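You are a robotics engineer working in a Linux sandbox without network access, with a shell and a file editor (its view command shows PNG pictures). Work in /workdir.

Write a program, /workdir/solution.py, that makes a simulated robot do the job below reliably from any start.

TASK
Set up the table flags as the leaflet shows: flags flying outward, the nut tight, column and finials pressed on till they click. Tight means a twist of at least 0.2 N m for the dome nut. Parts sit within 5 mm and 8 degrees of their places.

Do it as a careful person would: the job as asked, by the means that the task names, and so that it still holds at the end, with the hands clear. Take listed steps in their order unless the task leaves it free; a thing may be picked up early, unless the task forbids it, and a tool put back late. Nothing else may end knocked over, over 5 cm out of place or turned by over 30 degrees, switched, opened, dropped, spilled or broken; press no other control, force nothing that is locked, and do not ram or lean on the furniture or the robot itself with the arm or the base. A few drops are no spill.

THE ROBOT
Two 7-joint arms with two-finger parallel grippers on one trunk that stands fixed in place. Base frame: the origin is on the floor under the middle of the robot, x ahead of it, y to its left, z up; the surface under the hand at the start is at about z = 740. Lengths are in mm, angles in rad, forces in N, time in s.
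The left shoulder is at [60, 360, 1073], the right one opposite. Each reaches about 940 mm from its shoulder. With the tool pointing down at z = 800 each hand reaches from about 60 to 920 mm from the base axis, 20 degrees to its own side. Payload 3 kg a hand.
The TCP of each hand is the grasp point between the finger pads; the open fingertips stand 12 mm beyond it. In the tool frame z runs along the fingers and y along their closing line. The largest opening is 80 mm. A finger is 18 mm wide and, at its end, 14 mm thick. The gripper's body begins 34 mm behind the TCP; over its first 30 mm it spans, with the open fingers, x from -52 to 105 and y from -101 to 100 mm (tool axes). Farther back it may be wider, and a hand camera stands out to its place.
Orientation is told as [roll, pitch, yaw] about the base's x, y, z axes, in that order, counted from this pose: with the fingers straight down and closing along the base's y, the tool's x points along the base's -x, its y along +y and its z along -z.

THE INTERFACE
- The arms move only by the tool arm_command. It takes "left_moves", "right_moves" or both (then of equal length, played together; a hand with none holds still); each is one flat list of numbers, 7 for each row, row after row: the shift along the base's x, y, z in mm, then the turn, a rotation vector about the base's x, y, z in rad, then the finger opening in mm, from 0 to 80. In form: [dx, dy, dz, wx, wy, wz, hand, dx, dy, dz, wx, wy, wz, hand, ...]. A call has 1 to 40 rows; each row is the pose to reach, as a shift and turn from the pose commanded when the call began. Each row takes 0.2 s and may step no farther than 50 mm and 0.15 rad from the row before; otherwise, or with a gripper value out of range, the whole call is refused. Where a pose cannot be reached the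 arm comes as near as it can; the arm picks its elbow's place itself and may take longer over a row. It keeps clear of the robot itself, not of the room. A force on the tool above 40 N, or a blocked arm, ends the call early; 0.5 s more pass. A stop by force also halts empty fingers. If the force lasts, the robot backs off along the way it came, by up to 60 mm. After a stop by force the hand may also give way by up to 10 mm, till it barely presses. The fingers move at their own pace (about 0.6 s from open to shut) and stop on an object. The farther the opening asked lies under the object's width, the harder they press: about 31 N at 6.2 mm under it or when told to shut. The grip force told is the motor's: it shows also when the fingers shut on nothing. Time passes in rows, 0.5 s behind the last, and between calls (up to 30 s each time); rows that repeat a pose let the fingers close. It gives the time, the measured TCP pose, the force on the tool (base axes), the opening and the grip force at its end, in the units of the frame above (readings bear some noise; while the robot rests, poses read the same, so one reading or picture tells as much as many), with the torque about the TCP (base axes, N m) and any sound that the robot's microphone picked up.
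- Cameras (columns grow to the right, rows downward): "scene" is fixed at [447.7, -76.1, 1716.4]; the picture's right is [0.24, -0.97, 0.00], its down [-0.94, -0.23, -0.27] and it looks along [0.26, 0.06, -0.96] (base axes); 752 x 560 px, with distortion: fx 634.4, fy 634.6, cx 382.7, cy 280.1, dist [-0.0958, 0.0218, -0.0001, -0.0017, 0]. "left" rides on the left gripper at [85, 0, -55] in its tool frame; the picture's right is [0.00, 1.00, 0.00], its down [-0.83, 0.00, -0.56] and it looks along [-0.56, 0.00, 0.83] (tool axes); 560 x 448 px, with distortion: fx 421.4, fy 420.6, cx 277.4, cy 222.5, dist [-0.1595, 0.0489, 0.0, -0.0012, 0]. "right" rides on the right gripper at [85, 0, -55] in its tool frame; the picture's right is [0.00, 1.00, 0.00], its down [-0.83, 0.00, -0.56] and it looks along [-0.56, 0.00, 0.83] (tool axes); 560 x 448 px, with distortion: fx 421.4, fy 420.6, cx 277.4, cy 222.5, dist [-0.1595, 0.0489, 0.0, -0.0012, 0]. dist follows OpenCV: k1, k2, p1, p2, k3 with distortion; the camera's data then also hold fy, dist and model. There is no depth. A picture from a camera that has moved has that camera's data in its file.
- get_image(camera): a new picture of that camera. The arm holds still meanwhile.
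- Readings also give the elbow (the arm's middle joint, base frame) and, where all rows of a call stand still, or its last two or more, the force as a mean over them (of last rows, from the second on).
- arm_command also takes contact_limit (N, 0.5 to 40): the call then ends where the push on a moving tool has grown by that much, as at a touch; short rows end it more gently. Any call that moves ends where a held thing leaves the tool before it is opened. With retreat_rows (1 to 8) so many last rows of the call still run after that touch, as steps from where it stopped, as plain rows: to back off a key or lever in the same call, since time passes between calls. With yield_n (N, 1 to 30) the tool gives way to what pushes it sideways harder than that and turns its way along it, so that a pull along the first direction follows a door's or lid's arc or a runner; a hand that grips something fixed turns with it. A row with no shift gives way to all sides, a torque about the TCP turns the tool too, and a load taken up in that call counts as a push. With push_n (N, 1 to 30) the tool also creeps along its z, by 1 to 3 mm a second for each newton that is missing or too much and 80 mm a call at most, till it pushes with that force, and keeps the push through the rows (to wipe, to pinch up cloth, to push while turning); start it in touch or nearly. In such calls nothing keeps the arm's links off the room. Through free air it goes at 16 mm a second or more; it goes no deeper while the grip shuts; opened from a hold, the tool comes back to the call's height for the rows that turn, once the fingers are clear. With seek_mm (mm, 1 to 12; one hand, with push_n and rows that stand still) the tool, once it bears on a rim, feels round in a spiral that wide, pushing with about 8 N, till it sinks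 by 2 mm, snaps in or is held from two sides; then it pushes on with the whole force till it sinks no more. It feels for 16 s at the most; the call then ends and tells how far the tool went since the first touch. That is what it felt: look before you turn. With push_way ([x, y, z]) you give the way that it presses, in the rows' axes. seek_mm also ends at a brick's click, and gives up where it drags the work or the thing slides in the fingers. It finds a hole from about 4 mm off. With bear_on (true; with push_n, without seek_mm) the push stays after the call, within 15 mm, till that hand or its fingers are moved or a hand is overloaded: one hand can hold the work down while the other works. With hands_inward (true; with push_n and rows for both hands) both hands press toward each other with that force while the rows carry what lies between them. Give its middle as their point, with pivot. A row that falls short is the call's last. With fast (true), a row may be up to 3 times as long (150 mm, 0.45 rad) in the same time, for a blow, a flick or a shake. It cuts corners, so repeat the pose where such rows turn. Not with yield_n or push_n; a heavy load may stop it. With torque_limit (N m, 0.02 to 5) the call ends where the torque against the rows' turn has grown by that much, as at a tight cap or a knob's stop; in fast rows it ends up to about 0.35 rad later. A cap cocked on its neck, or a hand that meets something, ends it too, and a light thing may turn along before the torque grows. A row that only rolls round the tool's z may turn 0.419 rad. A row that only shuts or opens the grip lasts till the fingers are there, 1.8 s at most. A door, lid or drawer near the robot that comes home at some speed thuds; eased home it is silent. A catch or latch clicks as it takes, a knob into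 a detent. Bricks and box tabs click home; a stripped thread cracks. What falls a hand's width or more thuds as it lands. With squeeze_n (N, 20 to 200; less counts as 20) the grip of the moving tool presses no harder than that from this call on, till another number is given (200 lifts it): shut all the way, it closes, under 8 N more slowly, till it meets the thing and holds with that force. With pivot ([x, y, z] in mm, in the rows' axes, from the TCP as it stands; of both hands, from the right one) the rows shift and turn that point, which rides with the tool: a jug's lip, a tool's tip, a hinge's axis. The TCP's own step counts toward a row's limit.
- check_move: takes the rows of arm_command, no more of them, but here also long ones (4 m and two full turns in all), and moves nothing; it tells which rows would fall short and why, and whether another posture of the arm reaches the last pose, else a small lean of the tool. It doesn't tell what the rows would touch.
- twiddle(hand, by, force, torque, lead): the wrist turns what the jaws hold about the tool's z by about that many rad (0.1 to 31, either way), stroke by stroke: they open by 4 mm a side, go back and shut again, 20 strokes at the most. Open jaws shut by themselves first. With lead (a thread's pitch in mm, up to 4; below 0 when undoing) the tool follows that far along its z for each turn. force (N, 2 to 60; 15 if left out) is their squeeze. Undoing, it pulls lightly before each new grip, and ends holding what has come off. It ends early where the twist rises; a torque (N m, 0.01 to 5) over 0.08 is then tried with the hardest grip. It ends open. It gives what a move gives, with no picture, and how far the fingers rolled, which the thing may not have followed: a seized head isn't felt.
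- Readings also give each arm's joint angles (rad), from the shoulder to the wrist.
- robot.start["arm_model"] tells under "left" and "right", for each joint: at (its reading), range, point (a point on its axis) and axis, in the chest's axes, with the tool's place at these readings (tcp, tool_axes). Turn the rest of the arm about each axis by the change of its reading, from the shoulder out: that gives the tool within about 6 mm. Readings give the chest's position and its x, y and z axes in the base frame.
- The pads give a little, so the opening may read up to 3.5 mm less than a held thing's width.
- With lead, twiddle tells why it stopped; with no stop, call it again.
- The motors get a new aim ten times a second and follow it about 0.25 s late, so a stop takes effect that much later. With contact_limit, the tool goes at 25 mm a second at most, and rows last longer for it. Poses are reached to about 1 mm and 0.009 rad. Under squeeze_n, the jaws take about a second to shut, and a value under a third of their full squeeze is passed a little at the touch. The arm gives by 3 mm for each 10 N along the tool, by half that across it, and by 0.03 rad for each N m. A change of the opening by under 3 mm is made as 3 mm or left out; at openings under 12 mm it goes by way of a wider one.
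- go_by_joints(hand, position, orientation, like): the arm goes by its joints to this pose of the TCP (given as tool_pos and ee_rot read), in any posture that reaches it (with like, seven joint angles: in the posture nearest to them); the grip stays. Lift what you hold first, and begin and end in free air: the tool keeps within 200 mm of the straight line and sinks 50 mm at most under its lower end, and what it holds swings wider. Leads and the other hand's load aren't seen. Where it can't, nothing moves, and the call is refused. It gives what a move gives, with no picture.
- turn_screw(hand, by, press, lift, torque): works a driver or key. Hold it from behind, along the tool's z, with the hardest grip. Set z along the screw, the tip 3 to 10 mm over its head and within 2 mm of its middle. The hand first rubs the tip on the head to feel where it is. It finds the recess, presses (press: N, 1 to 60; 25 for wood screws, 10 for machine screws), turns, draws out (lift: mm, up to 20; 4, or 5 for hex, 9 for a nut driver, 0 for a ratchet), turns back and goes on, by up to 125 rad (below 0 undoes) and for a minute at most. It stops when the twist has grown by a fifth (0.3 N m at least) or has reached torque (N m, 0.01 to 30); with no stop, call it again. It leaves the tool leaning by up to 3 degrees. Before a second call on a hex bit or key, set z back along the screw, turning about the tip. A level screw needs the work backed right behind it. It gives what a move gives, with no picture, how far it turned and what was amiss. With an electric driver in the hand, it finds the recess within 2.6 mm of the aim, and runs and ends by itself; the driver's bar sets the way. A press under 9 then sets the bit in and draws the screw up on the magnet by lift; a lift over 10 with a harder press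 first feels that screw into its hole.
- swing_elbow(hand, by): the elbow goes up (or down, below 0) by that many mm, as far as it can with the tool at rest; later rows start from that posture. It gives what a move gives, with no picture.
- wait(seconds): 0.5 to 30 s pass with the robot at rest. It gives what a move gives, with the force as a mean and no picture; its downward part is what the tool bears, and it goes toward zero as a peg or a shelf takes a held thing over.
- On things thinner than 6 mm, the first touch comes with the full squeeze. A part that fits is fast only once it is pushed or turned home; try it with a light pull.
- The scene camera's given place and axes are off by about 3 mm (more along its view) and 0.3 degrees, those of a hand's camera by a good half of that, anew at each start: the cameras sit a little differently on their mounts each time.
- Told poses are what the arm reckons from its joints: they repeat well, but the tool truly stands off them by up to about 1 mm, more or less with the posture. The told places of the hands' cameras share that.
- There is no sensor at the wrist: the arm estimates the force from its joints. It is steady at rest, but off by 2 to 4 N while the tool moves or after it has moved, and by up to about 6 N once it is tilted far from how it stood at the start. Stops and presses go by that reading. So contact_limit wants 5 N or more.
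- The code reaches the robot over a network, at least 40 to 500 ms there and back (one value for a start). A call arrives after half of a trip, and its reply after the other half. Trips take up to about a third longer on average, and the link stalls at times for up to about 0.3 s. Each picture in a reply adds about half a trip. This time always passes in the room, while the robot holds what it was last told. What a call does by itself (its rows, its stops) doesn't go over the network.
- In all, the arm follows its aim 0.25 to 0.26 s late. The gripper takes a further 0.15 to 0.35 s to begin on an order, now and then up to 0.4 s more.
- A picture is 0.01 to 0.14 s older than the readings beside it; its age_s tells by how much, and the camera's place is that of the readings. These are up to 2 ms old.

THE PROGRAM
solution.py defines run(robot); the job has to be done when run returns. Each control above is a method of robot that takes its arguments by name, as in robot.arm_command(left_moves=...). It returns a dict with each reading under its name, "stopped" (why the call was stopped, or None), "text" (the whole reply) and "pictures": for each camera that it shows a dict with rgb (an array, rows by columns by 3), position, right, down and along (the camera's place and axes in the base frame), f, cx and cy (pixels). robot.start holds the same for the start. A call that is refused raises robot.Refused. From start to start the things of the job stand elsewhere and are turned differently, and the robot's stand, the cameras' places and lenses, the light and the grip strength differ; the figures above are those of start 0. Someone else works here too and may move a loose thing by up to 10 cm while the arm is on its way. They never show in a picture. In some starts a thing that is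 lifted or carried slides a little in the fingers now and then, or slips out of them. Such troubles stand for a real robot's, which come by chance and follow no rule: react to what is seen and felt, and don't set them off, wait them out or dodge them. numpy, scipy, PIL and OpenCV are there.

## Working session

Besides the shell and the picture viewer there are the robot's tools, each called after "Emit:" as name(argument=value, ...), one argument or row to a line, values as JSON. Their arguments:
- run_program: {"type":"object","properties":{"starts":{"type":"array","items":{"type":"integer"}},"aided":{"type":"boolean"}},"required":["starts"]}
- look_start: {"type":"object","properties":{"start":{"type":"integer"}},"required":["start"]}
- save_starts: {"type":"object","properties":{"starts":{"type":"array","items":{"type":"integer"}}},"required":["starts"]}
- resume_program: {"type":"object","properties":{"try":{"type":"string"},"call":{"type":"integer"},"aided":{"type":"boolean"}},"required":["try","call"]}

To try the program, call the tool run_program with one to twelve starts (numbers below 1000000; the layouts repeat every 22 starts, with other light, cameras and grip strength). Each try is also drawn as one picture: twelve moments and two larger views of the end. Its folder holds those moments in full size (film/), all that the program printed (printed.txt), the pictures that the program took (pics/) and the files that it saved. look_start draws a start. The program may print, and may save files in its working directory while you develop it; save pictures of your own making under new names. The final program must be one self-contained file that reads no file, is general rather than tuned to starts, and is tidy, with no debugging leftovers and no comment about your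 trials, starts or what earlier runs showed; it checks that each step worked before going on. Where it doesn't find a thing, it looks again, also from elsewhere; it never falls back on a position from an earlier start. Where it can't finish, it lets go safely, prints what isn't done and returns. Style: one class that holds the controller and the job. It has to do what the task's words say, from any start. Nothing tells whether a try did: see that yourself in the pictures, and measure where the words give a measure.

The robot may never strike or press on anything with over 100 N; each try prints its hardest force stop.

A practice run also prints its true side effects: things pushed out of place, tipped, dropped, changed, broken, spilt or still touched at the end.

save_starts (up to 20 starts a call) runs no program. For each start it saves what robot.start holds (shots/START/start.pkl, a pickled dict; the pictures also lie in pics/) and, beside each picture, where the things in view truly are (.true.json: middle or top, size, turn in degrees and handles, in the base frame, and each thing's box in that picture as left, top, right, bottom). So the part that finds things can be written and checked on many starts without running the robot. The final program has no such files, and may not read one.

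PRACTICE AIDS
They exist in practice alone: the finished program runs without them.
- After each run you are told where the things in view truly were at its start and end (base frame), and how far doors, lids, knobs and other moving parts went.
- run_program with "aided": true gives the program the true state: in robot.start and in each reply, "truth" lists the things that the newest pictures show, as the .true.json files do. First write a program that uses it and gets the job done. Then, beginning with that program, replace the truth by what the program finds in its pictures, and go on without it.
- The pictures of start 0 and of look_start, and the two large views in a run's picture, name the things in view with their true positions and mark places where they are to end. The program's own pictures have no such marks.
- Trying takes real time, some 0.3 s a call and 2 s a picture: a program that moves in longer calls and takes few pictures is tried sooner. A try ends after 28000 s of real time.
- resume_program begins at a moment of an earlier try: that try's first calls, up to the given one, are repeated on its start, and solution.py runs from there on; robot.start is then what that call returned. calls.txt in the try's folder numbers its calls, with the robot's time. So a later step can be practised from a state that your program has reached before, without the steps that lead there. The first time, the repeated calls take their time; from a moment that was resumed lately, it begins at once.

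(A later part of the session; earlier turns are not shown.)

View /workdir/v/a.png

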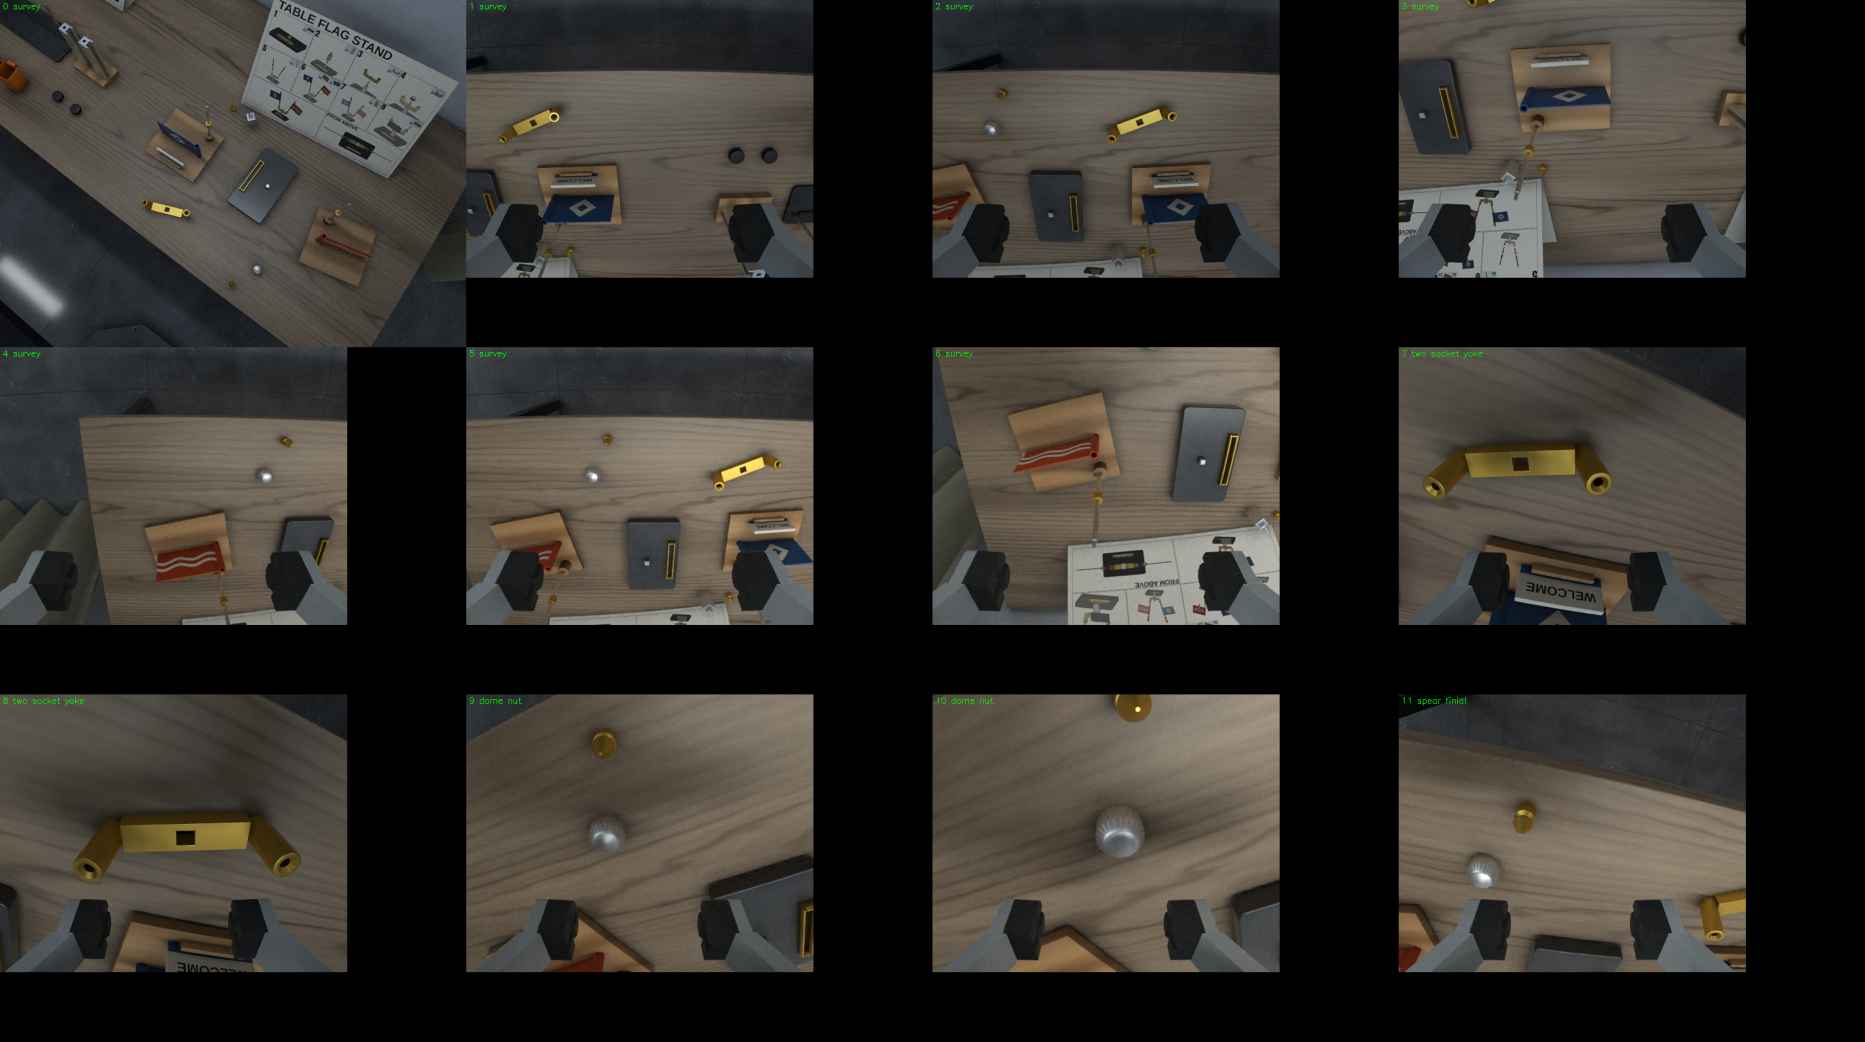

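```bash
cd /workdir && ls -la && ls src runs && cat src/a_head.py src/b_shapes.py
```

```text
total 84
drwxr-xr-x  8 agent agent 4096 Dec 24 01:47 .
drwxr-xr-x 22 root  root  4096 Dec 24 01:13 ..
-rw-r--r--  1 agent agent 1392 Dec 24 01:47 dev_collect.py
-rw-r--r--  1 agent agent  768 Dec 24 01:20 mont.py
drwxr-xr-x  2 agent agent 4096 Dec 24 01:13 pics
drwxr-xr-x 18 agent agent 4096 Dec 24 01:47 runs
drwxr-xr-x 24 agent agent 4096 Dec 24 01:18 shots
-rw-r--r--  1 agent agent 4391 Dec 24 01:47 solution.py
drwxr-xr-x  2 agent agent 4096 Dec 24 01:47 src
drwxr-xr-x  3 agent agent 4096 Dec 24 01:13 start0
-rw-r--r--  1 agent agent  629 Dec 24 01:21 t1.py
-rw-r--r--  1 agent agent  773 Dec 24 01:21 t2.py
-rw-r--r--  1 agent agent 1663 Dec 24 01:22 t3.py
-rw-r--r--  1 agent agent 1162 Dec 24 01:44 t4.py
-rw-r--r--  1 agent agent 2074 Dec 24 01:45 t5.py
-rw-r--r--  1 agent agent 1118 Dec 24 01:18 tab.py
drwxr-xr-x  2 agent agent 4096 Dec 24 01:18 v
-rw-r--r--  1 agent agent 5392 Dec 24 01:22 vk.py
-rw-r--r--  1 agent agent 2999 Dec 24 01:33 xlib.py
runs:
003_start3
004_start0
005_start0
006_start0
007_start0
008_start0
009_start0
010_start0
011_start0
012_start1
013_start22
013_start25
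013_start27
013_start29
013_start33
013_start36

src:
a_head.py
b_shapes.py
"""Sets up the table flag stand as its leaflet shows.

Lengths are in mm, angles in degrees unless a name says otherwise, and poses are 4x4 matrices
in the robot's base frame. Things are found by fitting their shapes to the edges in pictures.
"""
from itertools import product
from types import SimpleNamespace as Record

import cv2
import numpy as np
from numpy.linalg import inv, norm
from scipy.spatial.transform import Rotation

TABLE = 740.0
HANDS = ("left", "right")
SIDE = {"left": 1, "right": -1}
UP = np.array([0.0, 0.0, 1.0])
SAME = np.eye(4)


def shift(x=0.0, y=0.0, z=0.0):
    pose = np.eye(4)
    pose[:3, 3] = x, y, z
    return pose


def turn(x=0.0, y=0.0, z=0.0):
    """The turn by a rotation vector."""
    return motion([0, 0, 0, x, y, z])


def motion(six):
    """Poses from rows of a shift and a rotation vector."""
    six = np.asarray(six, float)
    pose = np.tile(SAME, six.shape[:-1] + (1, 1))
    pose[..., :3, :3] = Rotation.from_rotvec(six[..., 3:], degrees=True).as_matrix()
    pose[..., :3, 3] = six[..., :3]
    return pose


def rotation_vector(pose):
    return Rotation.from_matrix(pose[..., :3, :3]).as_rotvec(degrees=True)


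def carry(pose, points):
    return np.asarray(points, float) @ pose[:3, :3].T + pose[:3, 3]


def heading(vector):
    return np.degrees(np.arctan2(vector[1], vector[0]))


def wrap(angle):
    return (angle + 180) % 360 - 180


def unit(vectors):
    return vectors / np.maximum(norm(vectors, axis=-1, keepdims=True), 1e-9)


def grid(**spans):
    """All small motions with the named coordinates within (reach, step)."""
    axes = []
    for name in ("x", "y", "z", "rx", "ry", "rz"):
        reach, step = spans.get(name, (0, 1))
        axes.append(np.arange(-round(reach / step), round(reach / step) + 1) * float(step))
    return np.stack(np.meshgrid(*axes, indexing="ij"), -1).reshape(-1, 6)


# The hand: the tool pointing down, the camera's mount, and the straight edges of an open pad.
DOWN = turn(y=180)
MOUNT = shift(85, 0, -55) @ turn(y=-34.216) @ turn(z=90)
PAD_EDGES = np.array([[[9, 42, 9.39], [9, 48, 9.55]], [[9, 49.28, 8.5], [9, 49.36, -4]],
                      [[7, 48.34, -5.5], [-7, 48.33, -5.5]], [[-9, 47.5, -5.32], [-9, 42, -5.16]]])

# The kit: where parts sit on the base, whose front is its -y side, and on the holders.
COLUMN_SEAT = shift(0, 12, 18)
YOKE_SEAT = shift(0, 12, 63)
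NUT_SEAT = shift(0, 12, 75)
SIGN_SEAT = shift(0, -33, 18)
POLE_SEAT = {h: YOKE_SEAT @ turn(z=90 + 90 * SIDE[h]) @ shift(44.8, 0, 5.6) @ turn(y=12) for h in HANDS}
POLE_LENGTH, COLLAR_TOP, POLE_SHOULDER = 190.0, 100.0, 178.0
HOLDER_SOCKET = {h: shift(45 * SIDE[h], 48, 12) for h in HANDS}
HOLDER_PIN = {h: shift(50 * SIDE[h], -5, 12) @ turn(z=90 + 90 * SIDE[h]) for h in HANDS}
HOLDER_SLOT = shift(0, -52, 12)


class FlagStandJob:
    """The controller of the two arms and the job that they do."""

    def __init__(self, robot):
        self.robot = robot
        self.reading = robot.start
        self.opening = {h: 80.0 for h in HANDS}
        self.offset = {h: np.zeros(3) for h in HANDS}  # from told tool places to the cameras' frame
        self.mount = {h: MOUNT for h in HANDS}
        self.table_colour = {}
        self.held = {h: None for h in HANDS}
        self.heard = ""
        self.things = self.make_things()

    # ------------------------------------------------------------------ shapes

    @staticmethod
    def solid(rings, pose=SAME, colour=None):
        """A convex solid through a stack of rings of points, with its faces and edges."""
        rings = carry(pose, rings)
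        levels, n = rings.shape[:2]
        corners = rings.reshape(-1, 3)
        sides = list(product(range(levels - 1), range(n)))
        quads = [(k * n + i, k * n + (i + 1) % n, (k + 1) * n + (i + 1) % n, (k + 1) * n + i) for k, i in sides]
        quads += [tuple(k * n + j * n // 4 + n // 8 for j in range(4)) for k in (0, levels - 1)]
        quads = corners[np.array(quads)]
        normals = unit(np.cross(quads[:, 2] - quads[:, 0], quads[:, 3] - quads[:, 1]))
        normals *= np.sign(((quads[:, 0] - corners.mean(0)) * normals).sum(1))[:, None]
        edges = [(k * n + i, (k + 1) * n + i, k * n + i, k * n + (i - 1) % n) for k, i in sides]
        edges += [(k * n + i, k * n + (i + 1) % n, (k - 1) * n + i if k else len(sides),
                   k * n + i if k < levels - 1 else len(sides) + 1) for k, i in product(range(levels), range(n))]
        edges = np.array(edges)
        return Record(corners=corners, quads=quads, normals=normals, levels=(normals * quads[:, 0]).sum(1),
                      edges=edges, sharp=(normals[edges[:, 2]] * normals[edges[:, 3]]).sum(1) < 0.8,
                      middle=corners.mean(0), radius=norm(corners - corners.mean(0), axis=1).max(), colour=colour)

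    def block(self, levels, pose=SAME, colour=None):
        """A stack of rectangles, each given as (z, half length, half width)."""
        return self.solid([[(a, b, z), (-a, b, z), (-a, -b, z), (a, -b, z)] for z, a, b in levels], pose, colour)

    def lathe(self, levels, pose=SAME, colour=None):
        """A stack of circles, each given as (z, radius)."""
        a = np.radians(np.arange(0, 360, 15))
        return self.solid([np.c_[r * np.cos(a), r * np.sin(a), np.full(len(a), z)] for z, r in levels], pose, colour)

    def plate(self, height, half_length, half_width, radius, colour):
        """A plate with round corners."""
        a = np.radians(np.concatenate([np.linspace(0, 90, 6) + 90 * k for k in range(4)]))
        centres = np.repeat([(1, 1), (-1, 1), (-1, -1), (1, -1)], 6, 0) * [half_length - radius, half_width - radius]
        ring = centres + radius * np.c_[np.cos(a), np.sin(a)]
        return self.solid([np.c_[ring, np.full(len(a), z)] for z in (0, height)], colour=colour)

    @staticmethod
    def skin(solid, gap):
        """Points spread over a solid's surface."""
        points = []
        for a, b, c, d in solid.quads:
            u = np.linspace(0, 1, int(norm(b - a) / gap) + 2)[:, None, None]
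            v = np.linspace(0, 1, int(norm(d - a) / gap) + 2)[None, :, None]
            points.append(((a + u * (b - a)) * (1 - v) + (d + u * (c - d)) * v).reshape(-1, 3))
        points = np.concatenate(points)
        return points[np.unique(np.round(points / (0.6 * gap)), axis=0, return_index=True)[1]]

    def make_things(self):
        block, lathe = self.block, self.lathe
        socket = [turn(z=a) @ shift(44, 0, 1.7) @ turn(y=12) for a in (0, 180)]
        shapes = {
            "base": [self.plate(17.6, 85, 50, 8, "grey"),
                     block([(0, 5, 5), (12, 5, 5), (14, 3.5, 3.5)], COLUMN_SEAT),
                     block([(0, 44.5, 7.5), (11, 44.5, 7.5)], SIGN_SEAT, "gold")],
            "column": [block([(0, 10, 10), (45, 10, 10)]),
                       block([(45, 5, 5), (53, 5, 5), (55, 3.5, 3.5)], colour="grey"),
                       lathe([(55, 3), (65, 3), (66, 2)], colour="grey")],
            "yoke": [block([(0, 38, 10), (12, 38, 10)], colour="gold"), block([(11, 5.3, 5.3), (12.05, 5.3, 5.3)])]
                    + [lathe([(0, 8), (38, 8)], pose, "gold") for pose in socket],
            "nut": [lathe([(0, 12.8), (11, 12.8)]), lathe([(11, 12.8), (18, 8.5), (19.6, 1)], colour="grey")],
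            "sign": [block([(0, 40, 3), (36, 40, 3)], colour="pale")],
            "leaflet": [block([(0, 210, 96.5), (265, 210, 1)], colour="pale")]}
        for hand, colour in zip(HANDS, ("blue", "red")):
            shapes[hand + " finial"] = [lathe([(0, 7), (13, 7), (15.5, 4.3)], colour="gold"),
                                        lathe([(15.5, 4.3), (20, 7), (31, 0.8)], colour="gold")]
            shapes[hand + " pole"] = [lathe([(0, 3), (POLE_SHOULDER, 3)]), lathe([(POLE_SHOULDER, 2), (189.6, 2)]),
                                      lathe([(88, 6.5), (COLLAR_TOP, 6.5)], colour="gold")]
            shapes[hand + " flag"] = [lathe([(0, 6), (75, 6)], colour=colour),
                                      block([(0, 55, 1), (75, 55, 1)], shift(61), colour)]
            shapes[hand + " holder"] = [block([(0, 75, 70), (12, 75, 70)], colour="beech"),
                                        lathe([(0, 11), (24, 11)], HOLDER_SOCKET[hand]),
                                        lathe([(0, 2.5), (35, 2.5)], HOLDER_PIN[hand])]
        shapes["left holder"] += [block([(0, 30, 2.5), (10, 30, 2.5)], HOLDER_SLOT @ shift(y=y)) for y in (-6, 6)]
        things = {}
        for name, solids in shapes.items():
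            skins = [self.skin(s, np.clip(s.radius / 12, 3, 14)) for s in solids]
            points = np.concatenate(skins)
            middle = (points.min(0) + points.max(0)) / 2
            things[name] = Record(name=name, kind=name.split()[-1], solids=solids, skins=skins, points=points,
                                  middle=middle, radius=norm(points - middle, axis=1).max(),
                                  pose=None, grip=None, fitted=False)
        return things

    @staticmethod
    def hidden(solids, points, eye):
        """Which of the points the solids hide from the eye."""
        result = np.zeros(len(points), bool)
        rays = unit(points - eye)
        for solid in solids:
            near = ~result & (norm(np.cross(rays, solid.middle - eye), axis=1) < solid.radius)
            if near.any():
                a = points[near] @ solid.normals.T - solid.levels + 0.04
                b = eye @ solid.normals.T - solid.levels + 0.04
                t = a / np.where(a == b, 1e-9, a - b)
                result[near] = ~((a > 0) & (b > 0)).any(1) & (np.where(a > 0, t, 0).max(1) < np.where(b > 0, t, 1).min(1))
        return result

    def outline(self, solids, eye, gap):
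        """Points on the edges that show from the eye, with their directions and weights."""
        starts, spans = [], []
        for solid in solids:
            front = solid.normals @ eye > solid.levels
            one, other = front[solid.edges[:, 2]], front[solid.edges[:, 3]]
            edges = solid.edges[(one != other) | (solid.sharp & one)]
            starts.append(solid.corners[edges[:, 0]])
            spans.append(solid.corners[edges[:, 1]] - starts[-1])
        starts, spans = np.concatenate(starts), np.concatenate(spans)
        seen = norm(np.cross(spans, unit(starts - eye)), axis=1) / gap
        counts = np.maximum(1, np.round(seen)).astype(int)
        edge = np.repeat(np.arange(len(counts)), counts)
        along = (np.arange(len(edge)) - (np.cumsum(counts) - counts)[edge] + 0.5) / counts[edge]
        points = starts[edge] + spans[edge] * along[:, None]
        keep = ~self.hidden(solids, points, eye)
        return points[keep], unit(spans)[edge][keep], (seen / counts)[edge][keep]
```

```bash
cd /workdir && cat xlib.py vk.py t5.py mont.py tab.py dev_collect.py
```

```text
import numpy as np, pickle, json
from scipy.spatial.transform import Rotation as Rot
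R0=np.diag([-1.,1,-1])
def rz(a): return Rot.from_rotvec([0,0,np.radians(a)]).as_matrix()
def ry(a): return Rot.from_rotvec([0,np.radians(a),0]).as_matrix()
def rx(a): return Rot.from_rotvec([np.radians(a),0,0]).as_matrix()
def tool(yaw,tilt=0): return rz(yaw)@ry(-tilt)@R0
class X:
    def __init__(s,robot):
        s.r=robot; s.last=robot.start; s.w={h:(80 if robot.start[h+'_gripper_force']<2 else 0) for h in('left','right')}; s.n=0; s.pics=[]
        s.truth=robot.start.get('truth')
    def pose(s,h):
        return np.array(s.last[h+'_tool_pos']),Rot.from_euler('xyz',s.last[h+'_ee_rot']).as_matrix()@R0
    def show(s,h,tag=''):
        l=s.last
        print(tag,'t',l['time'],h,l[h+'_tool_pos'],l[h+'_ee_rot'],'F',l[h+'_force'],'M',l[h+'_moment'],'w',l[h+'_width'],l[h+'_gripper_force'],'STOP',(l['stopped'] or '')[:75])
        ex=[x for x in l['text'].split('\n') if not x.startswith(('left_','right_','chest','time','left joints','right joints','stops so far','stopped in'))]
        if ex: print('    ',ex)
    def cmd(s,h,rows,tag='',**k):
        s.last=s.r.arm_command(**{h+'_moves':[float(x) for r in rows for x in r]},**k)
        if tag or s.last['stopped'] or 'heard' in s.last['text'] or 'reach' in s.last['text']: s.show(h,tag)
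        return s.last
    def move(s,h,p=None,R=None,w=None,step=40,tag='',**k):
        p0,Ra=s.pose(h)
        d=np.zeros(3) if p is None else np.array(p)-p0
        v=np.zeros(3) if R is None else Rot.from_matrix(R@Ra.T).as_rotvec()
        if w is not None: s.w[h]=w
        n=int(max(1,np.ceil(np.linalg.norm(d)/step),np.ceil(np.linalg.norm(v)/.13)))
        u=np.arange(1,n+1)/n
        if not k: n=min(40,int(n*1.5)+2); u=.5-.5*np.cos(np.pi*np.arange(1,n+1)/n)
        return s.cmd(h,[[*(d*i),*(v*i),s.w[h]] for i in u],tag,**k)
    def shift(s,h,d,**k): return s.move(h,s.pose(h)[0]+d,**k)
    def pic(s,c,tag=''):
        r=s.r.get_image(camera=c); p=r['pictures'][c]
        if 'truth' in r: s.truth=r['truth']
        s.pics.append(dict(tag=tag,cam=c,pic=p,truth=r.get('truth'),state={k:v for k,v in s.last.items() if k not in('pictures','truth')}))

        return p
    def view(s,h,t,yaw,tilt,dist,tag='',**k):
        R=tool(yaw,tilt); p=np.array(t)-R@(np.array([85,0,-55])+dist*np.array([-.5625,0,.8268]))
        s.move(h,p,R,**k); s.pic(h,tag)
    def T(s,name,k=0):
        return [t for t in s.r.start['truth'] if t['name']==name][k]
    def save(s): pickle.dump(s.pics,open('pics.pkl','wb'))
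    def go(s,h,p=None,R=None,**k):
        s.move(h,p,R,**k); return s.move(h,p,R)
    def grip(s,h,w,**k):
        s.w[h]=w; return s.cmd(h,[[0]*6+[w]]*3,'grip',**k)
    def still(s,h,n,tag='',**k): return s.cmd(h,[[0]*6+[s.w[h]]]*n,tag,**k)
    def now(s,name,cam='scene'):
        s.pic(cam); t=[t for t in s.truth if name in t['name']]; print([(a['name'],a['centre'],a['yaw'],a['tilt'],a['foot_top_z']) for a in t]); return t[0] if t else None
import numpy as np, cv2
from scipy.spatial.transform import Rotation as Rot
def frame(p=(0,0,0),R=None):
    T=np.eye(4); T[:3,3]=p
    if R is not None: T[:3,:3]=R
    return T
def turn(axis,deg): return frame(R=Rot.from_euler(axis,deg,degrees=True).as_matrix())
def apply(T,P): return np.asarray(P,float)@T[:3,:3].T+T[:3,3]
def solid(rings,T=np.eye(4)):
    rings=np.array(rings,float); m,n=rings.shape[:2]; V=apply(T,rings.reshape(-1,3)); mid=V.mean(0)
    quads=[(k*n+i,k*n+(i+1)%n,(k+1)*n+(i+1)%n,(k+1)*n+i) for k in range(m-1) for i in range(n)]
    quads+=[tuple(k*n+j*n//4 for j in range(4)) for k in(0,m-1)]
    Q=V[np.array(quads)]; N=np.cross(Q[:,2]-Q[:,0],Q[:,3]-Q[:,1]); N/=np.linalg.norm(N,axis=1)[:,None]
    N*=np.sign(((Q[:,0]-mid)*N).sum(1))[:,None]; D=(N*Q[:,0]).sum(1); c=(m-1)*n
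    E=[(k*n+i,(k+1)*n+i,k*n+i,k*n+(i-1)%n) for k in range(m-1) for i in range(n)]
    E+=[(k*n+i,k*n+(i+1)%n,(k-1)*n+i if k else c,k*n+i if k<m-1 else c+1) for k in range(m) for i in range(n)]
    E=np.array(E)
    return dict(V=V,N=N,D=D,E=E,crease=(N[E[:,2]]*N[E[:,3]]).sum(1)<.8)
def block(levels,T=np.eye(4)):
    return solid([[(a,b,z),(-a,b,z),(-a,-b,z),(a,-b,z)] for z,a,b in levels],T)
def lathe(levels,T=np.eye(4),n=24):
    a=np.arange(n)*2*np.pi/n
    return solid([np.c_[r*np.cos(a),r*np.sin(a),np.full(n,z)] for z,r in levels],T)
def slab(levels,a,b,T=np.eye(4)):
    t=np.radians(np.concatenate([np.linspace(0,90,6)+90*k for k in range(4)])); c=np.repeat([(a,b),(-a,b),(-a,-b),(a,-b)],6,0)
    return solid([np.c_[c[:,0]+r*np.cos(t),c[:,1]+r*np.sin(t),np.full(24,z)] for z,r in levels],T)
def camT(p):
    U,_,W=np.linalg.svd(np.c_[p['right'],p['down'],p['along']]); return frame(p['position'],U@W)
def project(p,P,T=None):
    T=p.get('T',None) if T is None else T
    if T is None: T=camT(p)
    Q=(np.asarray(P,float)-T[:3,3])@T[:3,:3]; x=Q[...,0]/Q[...,2]; y=Q[...,1]/Q[...,2]
    k1,k2,p1,p2,k3=p['dist']; r=x*x+y*y; g=1+r*(k1+r*(k2+r*k3))
    return np.stack([p['f']*(x*g+2*p1*x*y+p2*(r+2*x*x))+p['cx'],p['fy']*(y*g+p1*(r+2*y*y)+2*p2*x*y)+p['cy']],-1)
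def ray(p,uv):
    T=p.get('T',camT(p))
    K=np.array([[p['f'],0,p['cx']],[0,p['fy'],p['cy']],[0,0,1]])
    q=cv2.undistortPointsIter(np.array(uv,float).reshape(-1,1,2),K,np.array(p['dist'],float),None,None,(3,20,1e-6))[:,0]
    d=np.c_[q,np.ones(len(q))]@T[:3,:3].T
    return T[:3,3],d/np.linalg.norm(d,axis=1)[:,None]
def hidden(solids,P,eye):
    out=np.zeros(len(P),bool)
    for s in solids:
        a=P@s['N'].T-s['D']+.04; b=eye@s['N'].T-s['D']+.04
        with np.errstate(divide='ignore',invalid='ignore'): t=a/(a-b)
        out|=~((a>0)&(b>0)).any(1)&(np.where(a>0,t,0).max(1)<np.where(b>0,t,1).min(1))
    return out
def outline(solids,eye,gap):
    Ps,Ts,Ws=[],[],[]
    for s in solids:
        f=s['N']@eye>s['D']; E=s['E']; f1,f2=f[E[:,2]],f[E[:,3]]
        E=E[(f1!=f2)|(s['crease']&f1)]; A=s['V'][E[:,0]]; d=s['V'][E[:,1]]-A; L=np.linalg.norm(d,axis=1)
        n=np.maximum(1,np.round(L/gap)).astype(int); i=np.repeat(np.arange(len(E)),n)
        u=(np.arange(n.sum())-np.repeat(np.cumsum(n)-n,n)+.5)/n[i]
        Ps.append(A[i]+d[i]*u[:,None]);Ts.append((d/L[:,None])[i]);Ws.append((L/n/gap)[i])
    P,T,W=map(np.concatenate,(Ps,Ts,Ws)); k=~hidden(solids,P,eye)
    return P[k],T[k],W[k]
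def feat(p):
    if 'feat' not in p:
        g=cv2.GaussianBlur(np.sqrt(p['rgb'].astype(np.float32)+10),(0,0),.8)
        p['feat']=g@np.array([[.33,.34,.33],[.9,0,-.9],[.5,-1,.5]],np.float32).T
    return p['feat']
def profiles(p,uv,n,reach):
    s=np.arange(-reach-1,reach+1.01,.5); t=np.c_[-n[:,1],n[:,0]]; acc=0
    for o in(-1.5,0,1.5):
        g=(uv[:,None]+n[:,None]*s[None,:,None]+t[:,None]*o).astype(np.float32)
        acc=acc+cv2.remap(feat(p),g[...,0],g[...,1],cv2.INTER_CUBIC,borderMode=cv2.BORDER_REPLICATE)/3
    return s[1:-1],np.linalg.norm(acc[:,2:]-acc[:,:-2],axis=2)
def fingers(p,uv):
    return (uv[:,1]>315)&((uv[:,0]<140)|(uv[:,0]>420))
def match(p,solids,T,sig):
    C=p.get('T',camT(p)); eye=apply(np.linalg.inv(T),C[:3,3])
    P,Tn,W=outline(solids,eye,3*np.linalg.norm(eye)/p['f'])
    Pw=apply(T,P); uv=project(p,Pw); t=project(p,apply(T,P+.1*Tn))-uv; l=np.linalg.norm(t,axis=1); n=np.c_[t[:,1],-t[:,0]]/l[:,None]
    h,w=p['rgb'].shape[:2]; k=(uv>3).all(1)&(uv[:,0]<w-4)&(uv[:,1]<h-4)&~fingers(p,uv)
    P,Pw,uv,n,W=P[k],Pw[k],uv[k],n[k],W[k]
    if not len(P): return None
    s,g=profiles(p,uv,n,int(2.5*sig+1))
    a,b,c=g[:,:-2],g[:,1:-1],g[:,2:]; pk=(b>=a)&(b>c); d=s[1:-1]+.25*(a-c)/np.minimum(a-2*b+c,-1e-6)*pk
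    q=pk*b**2/(b**2+.3**2)*np.exp(-.5*(d/sig)**2); tot=q.sum(1)
    return dict(P=P,Pw=Pw,uv=uv,n=n,d=(q*d).sum(1)/(tot+1e-9),w=W*q.max(1),W=W)
def overlay(p,items,box=None,sc=4,gain=1.5):
    uvs=[]
    for solids,T in items:
        C=p.get('T',camT(p)); eye=apply(np.linalg.inv(T),C[:3,3])
        uvs.append(project(p,apply(T,outline(solids,eye,2*np.linalg.norm(eye)/p['f'])[0])))
    uv=np.concatenate(uvs); h,w=p['rgb'].shape[:2]
    if box is None: box=(*np.maximum(uv.min(0)-12,0).astype(int),*np.minimum(uv.max(0)+12,[w,h]).astype(int))
    x0,y0,x1,y1=box
    if sc>20: sc=sc/max(x1-x0,y1-y0)
    im=cv2.resize(np.clip(p['rgb'][y0:y1,x0:x1,::-1]*gain,0,255).astype(np.uint8),None,fx=sc,fy=sc,interpolation=cv2.INTER_CUBIC)
    for u in (uv-[x0,y0]+.5)*sc-.5: cv2.circle(im,tuple(np.round(u).astype(int).tolist()),1,(0,255,0),-1)
    return im[::-1,::-1]
from t4 import *
from scipy.optimize import minimize,least_squares
from scipy.ndimage import map_coordinates
# edges of the +y pad at full opening, ordered so that the dark side is the same for all
E=np.array([[[9,42,10],[9,48,10]],[[9,49.5,8.5],[9,49.5,-4]],[[7,48.6,-5.5],[-7,48.6,-5.5]],[[-9,47.5,-5.5],[-9,42,-5.5]]],float)
u=np.linspace(0,1,12)[:,None]
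def pts(E):
    Q=np.concatenate([a+(b-a)*u for a,b in E]); D=np.repeat(E[:,1]-E[:,0],12,0)
    return np.r_[Q,Q*[1,-1,1]],np.r_[D,-D*[1,-1,1]]
def cam(d): return frame(d[:3])@MOUNT@turn('z',d[3])
def geo(p,E,d):
    Q,D=pts(E); uv=project(p,Q,cam(d)); t=project(p,Q+D*.01,cam(d))-uv; n=np.c_[t[:,1],-t[:,0]]; return uv,n/np.linalg.norm(n,axis=1)[:,None]
G=[cv2.GaussianBlur(np.sqrt(p['rgb'].mean(2)+10),(0,0),.8) for p in P]
def step(g,uv,n,r=1):
    f=lambda q:map_coordinates(g,[q[...,1],q[...,0]],order=1,mode='nearest')
    return f(uv+n*r)-f(uv-n*r)
Ds=[]
for p,g in zip(P,G):
    uv,n=geo(p,E,np.zeros(4)); Q,_=pts(E)
    grid=np.mgrid[-3.6:3.7:.4,-3.6:3.7:.4,-3.6:3.7:.4].reshape(3,-1).T
    s=np.tanh(step(g,project(p,Q[None]-grid[:,None],MOUNT),n,2)/2).mean(1); Ds.append([*grid[s.argmax()],0])
Ds=np.array(Ds)
for it in range(5):
    obs=[]
    for p,g,d in zip(P,G,Ds):
        uv,n=geo(p,E,d); s=np.arange(-3,3.01,.1); v=step(g,uv[:,None]+n[:,None]*s[:,None],n[:,None]); w=np.maximum(v-.6*v.max(1)[:,None],0)+1e-9
        obs.append((uv+n*((w*s).sum(1)/w.sum(1))[:,None],n,np.clip(v.max(1),0,1)))
    def mk(e):
        F=E.copy(); F[0,:,2]+=e[0:2]; F[1,:,1]+=e[2:4]; F[2,:,1]+=e[4:6]; F[3,:,2]+=e[6:8]; return F
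    def res(i,E,d): o,n,w=obs[i]; return ((project(P[i],pts(E)[0],cam(d))-o)*n).sum(1)*w
    r=least_squares(lambda x:np.concatenate([res(i,mk(x[:8]),x[8+4*i:12+4*i]) for i in range(44)]+[x[8:].reshape(-1,4).mean(0)[:3]*100]),np.r_[np.zeros(8),Ds.ravel()],loss='soft_l1',f_scale=.3,max_nfev=12)
    E=mk(r.x[:8]);Ds=r.x[8:].reshape(-1,4); print(np.median(abs(r.fun)),Ds.mean(0),Ds.std(0))
print(E.round(2).tolist()); print(Ds[:6]); print(np.abs(r.fun[:-3]).reshape(44,-1).mean(1).round(2))
import sys,pickle,cv2,numpy as np
def mont(ims,cols,out,sc=1):
    H=max(i.shape[0] for i in ims);W=max(i.shape[1] for i in ims)
    ims=[cv2.copyMakeBorder(i,0,H-i.shape[0],0,W-i.shape[1],0) for i in ims]
    while len(ims)%cols: ims.append(ims[0]*0)
    m=np.vstack([np.hstack(ims[i:i+cols]) for i in range(0,len(ims),cols)])
    cv2.imwrite(out,cv2.resize(m,None,fx=sc,fy=sc,interpolation=cv2.INTER_CUBIC if sc>1 else cv2.INTER_AREA))
if __name__=='__main__':
    P=pickle.load(open(sys.argv[1]+'/pics.pkl','rb'))
    ids=eval(sys.argv[2]); ims=[]
    for i in ids:
        im=np.ascontiguousarray(P[i]['pic']['rgb'][:,:,::-1]); cv2.putText(im,f"{i} {P[i]['tag']}",(4,14),0,.45,(0,255,0)); ims.append(im)
    mont(ims,int(sys.argv[3]),'v/a.png',float(sys.argv[4]))
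import json,pickle,numpy as np
def truth(i):
    out=[]
    for c in ('scene','left','right'):
        for t in json.load(open(f'shots/{i}/pics/000_{c}.true.json'))['things']:
            if not any(o['name']==t['name'] and o.get('centre')==t.get('centre') for o in out): out.append(t)
    return out
if __name__=='__main__':
  ab={'flag stand base':'B','two socket yoke':'Y','flag pole':'P','blue flag':'bl','red flag':'rd','welcome sign':'S','square column':'C','dome nut':'N','spear finial':'F','flag holder':'H'}
  for i in range(22):
    s=pickle.load(open(f'shots/{i}/start.pkl','rb'))
    T=truth(i)
    print(i,'L',s['left_tool_pos'],'R',s['right_tool_pos'],'ch',s['chest position'],'cam',s['pictures']['scene']['position'],'z',T[0]['foot_top_z'][0])
    print('   ',' '.join(f"{ab[t['name']]}({t['centre'][0]:.0f},{t['centre'][1]:.0f},{t['yaw']:.0f})" for t in sorted(T,key=lambda t:ab.get(t['name'],'')) if t['name'] in ab))
    print('   ',set(t['name'] for t in T if t['name'] not in ab), set((t['name'],tuple(t['size'])) for t in T if t['name'] in ab)-set((t['name'],tuple(t['size'])) for t in truth(0)))
def run(robot):
    x=X(robot); L,R='left','right'
    rng=np.random.default_rng(int(robot.start['left_tool_pos'][0]*10))
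    try:
        for h,s in((L,1),(R,-1)):
            x.move(h,[*x.pose(h)[0][:2],1090]); x.move(h,[380,360*s,1090])
        x.pic('scene','survey')
        for h,s in((L,1),(R,-1)):
            for p,t in(([510,300*s,1090],-10),([510,60*s,1090],-10),([690,200*s,1080],-5)):
                x.move(h,p,tool(0,t)); x.pic(h,'survey')
            x.move(h,[380,360*s,1090],tool(0))
        allt=[]
        for q in x.pics:
            for t in q['truth']:
                if not any(o['name']==t['name'] and o['centre']==t['centre'] for o in allt): allt.append(t)
        for h,s in((L,1),(R,-1)):
            for t in allt:
                c=np.array(t['centre'])
                if t['name'] in('square column','dome nut','spear finial','two socket yoke') and c[1]*s>0 and c[0]<620:
                    yaw=rng.uniform(-25,25)
                    if min(np.linalg.norm(c[:2]-o['centre'][:2]) for o in allt if o['name']=='flag pole')<170: continue
                    x.move(h,[c[0],c[1],1000],tool(yaw),w=50)
                    x.move(h,[c[0]-15,c[1]+30,850]); x.pic(h,t['name'])
                    x.move(h,[c[0],c[1]-10,c[2]+60]); x.pic(h,t['name'])
                    x.move(h,[c[0],c[1],1000])
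            x.move(h,[380,360*s,1090],tool(0))
    finally: x.save()
```

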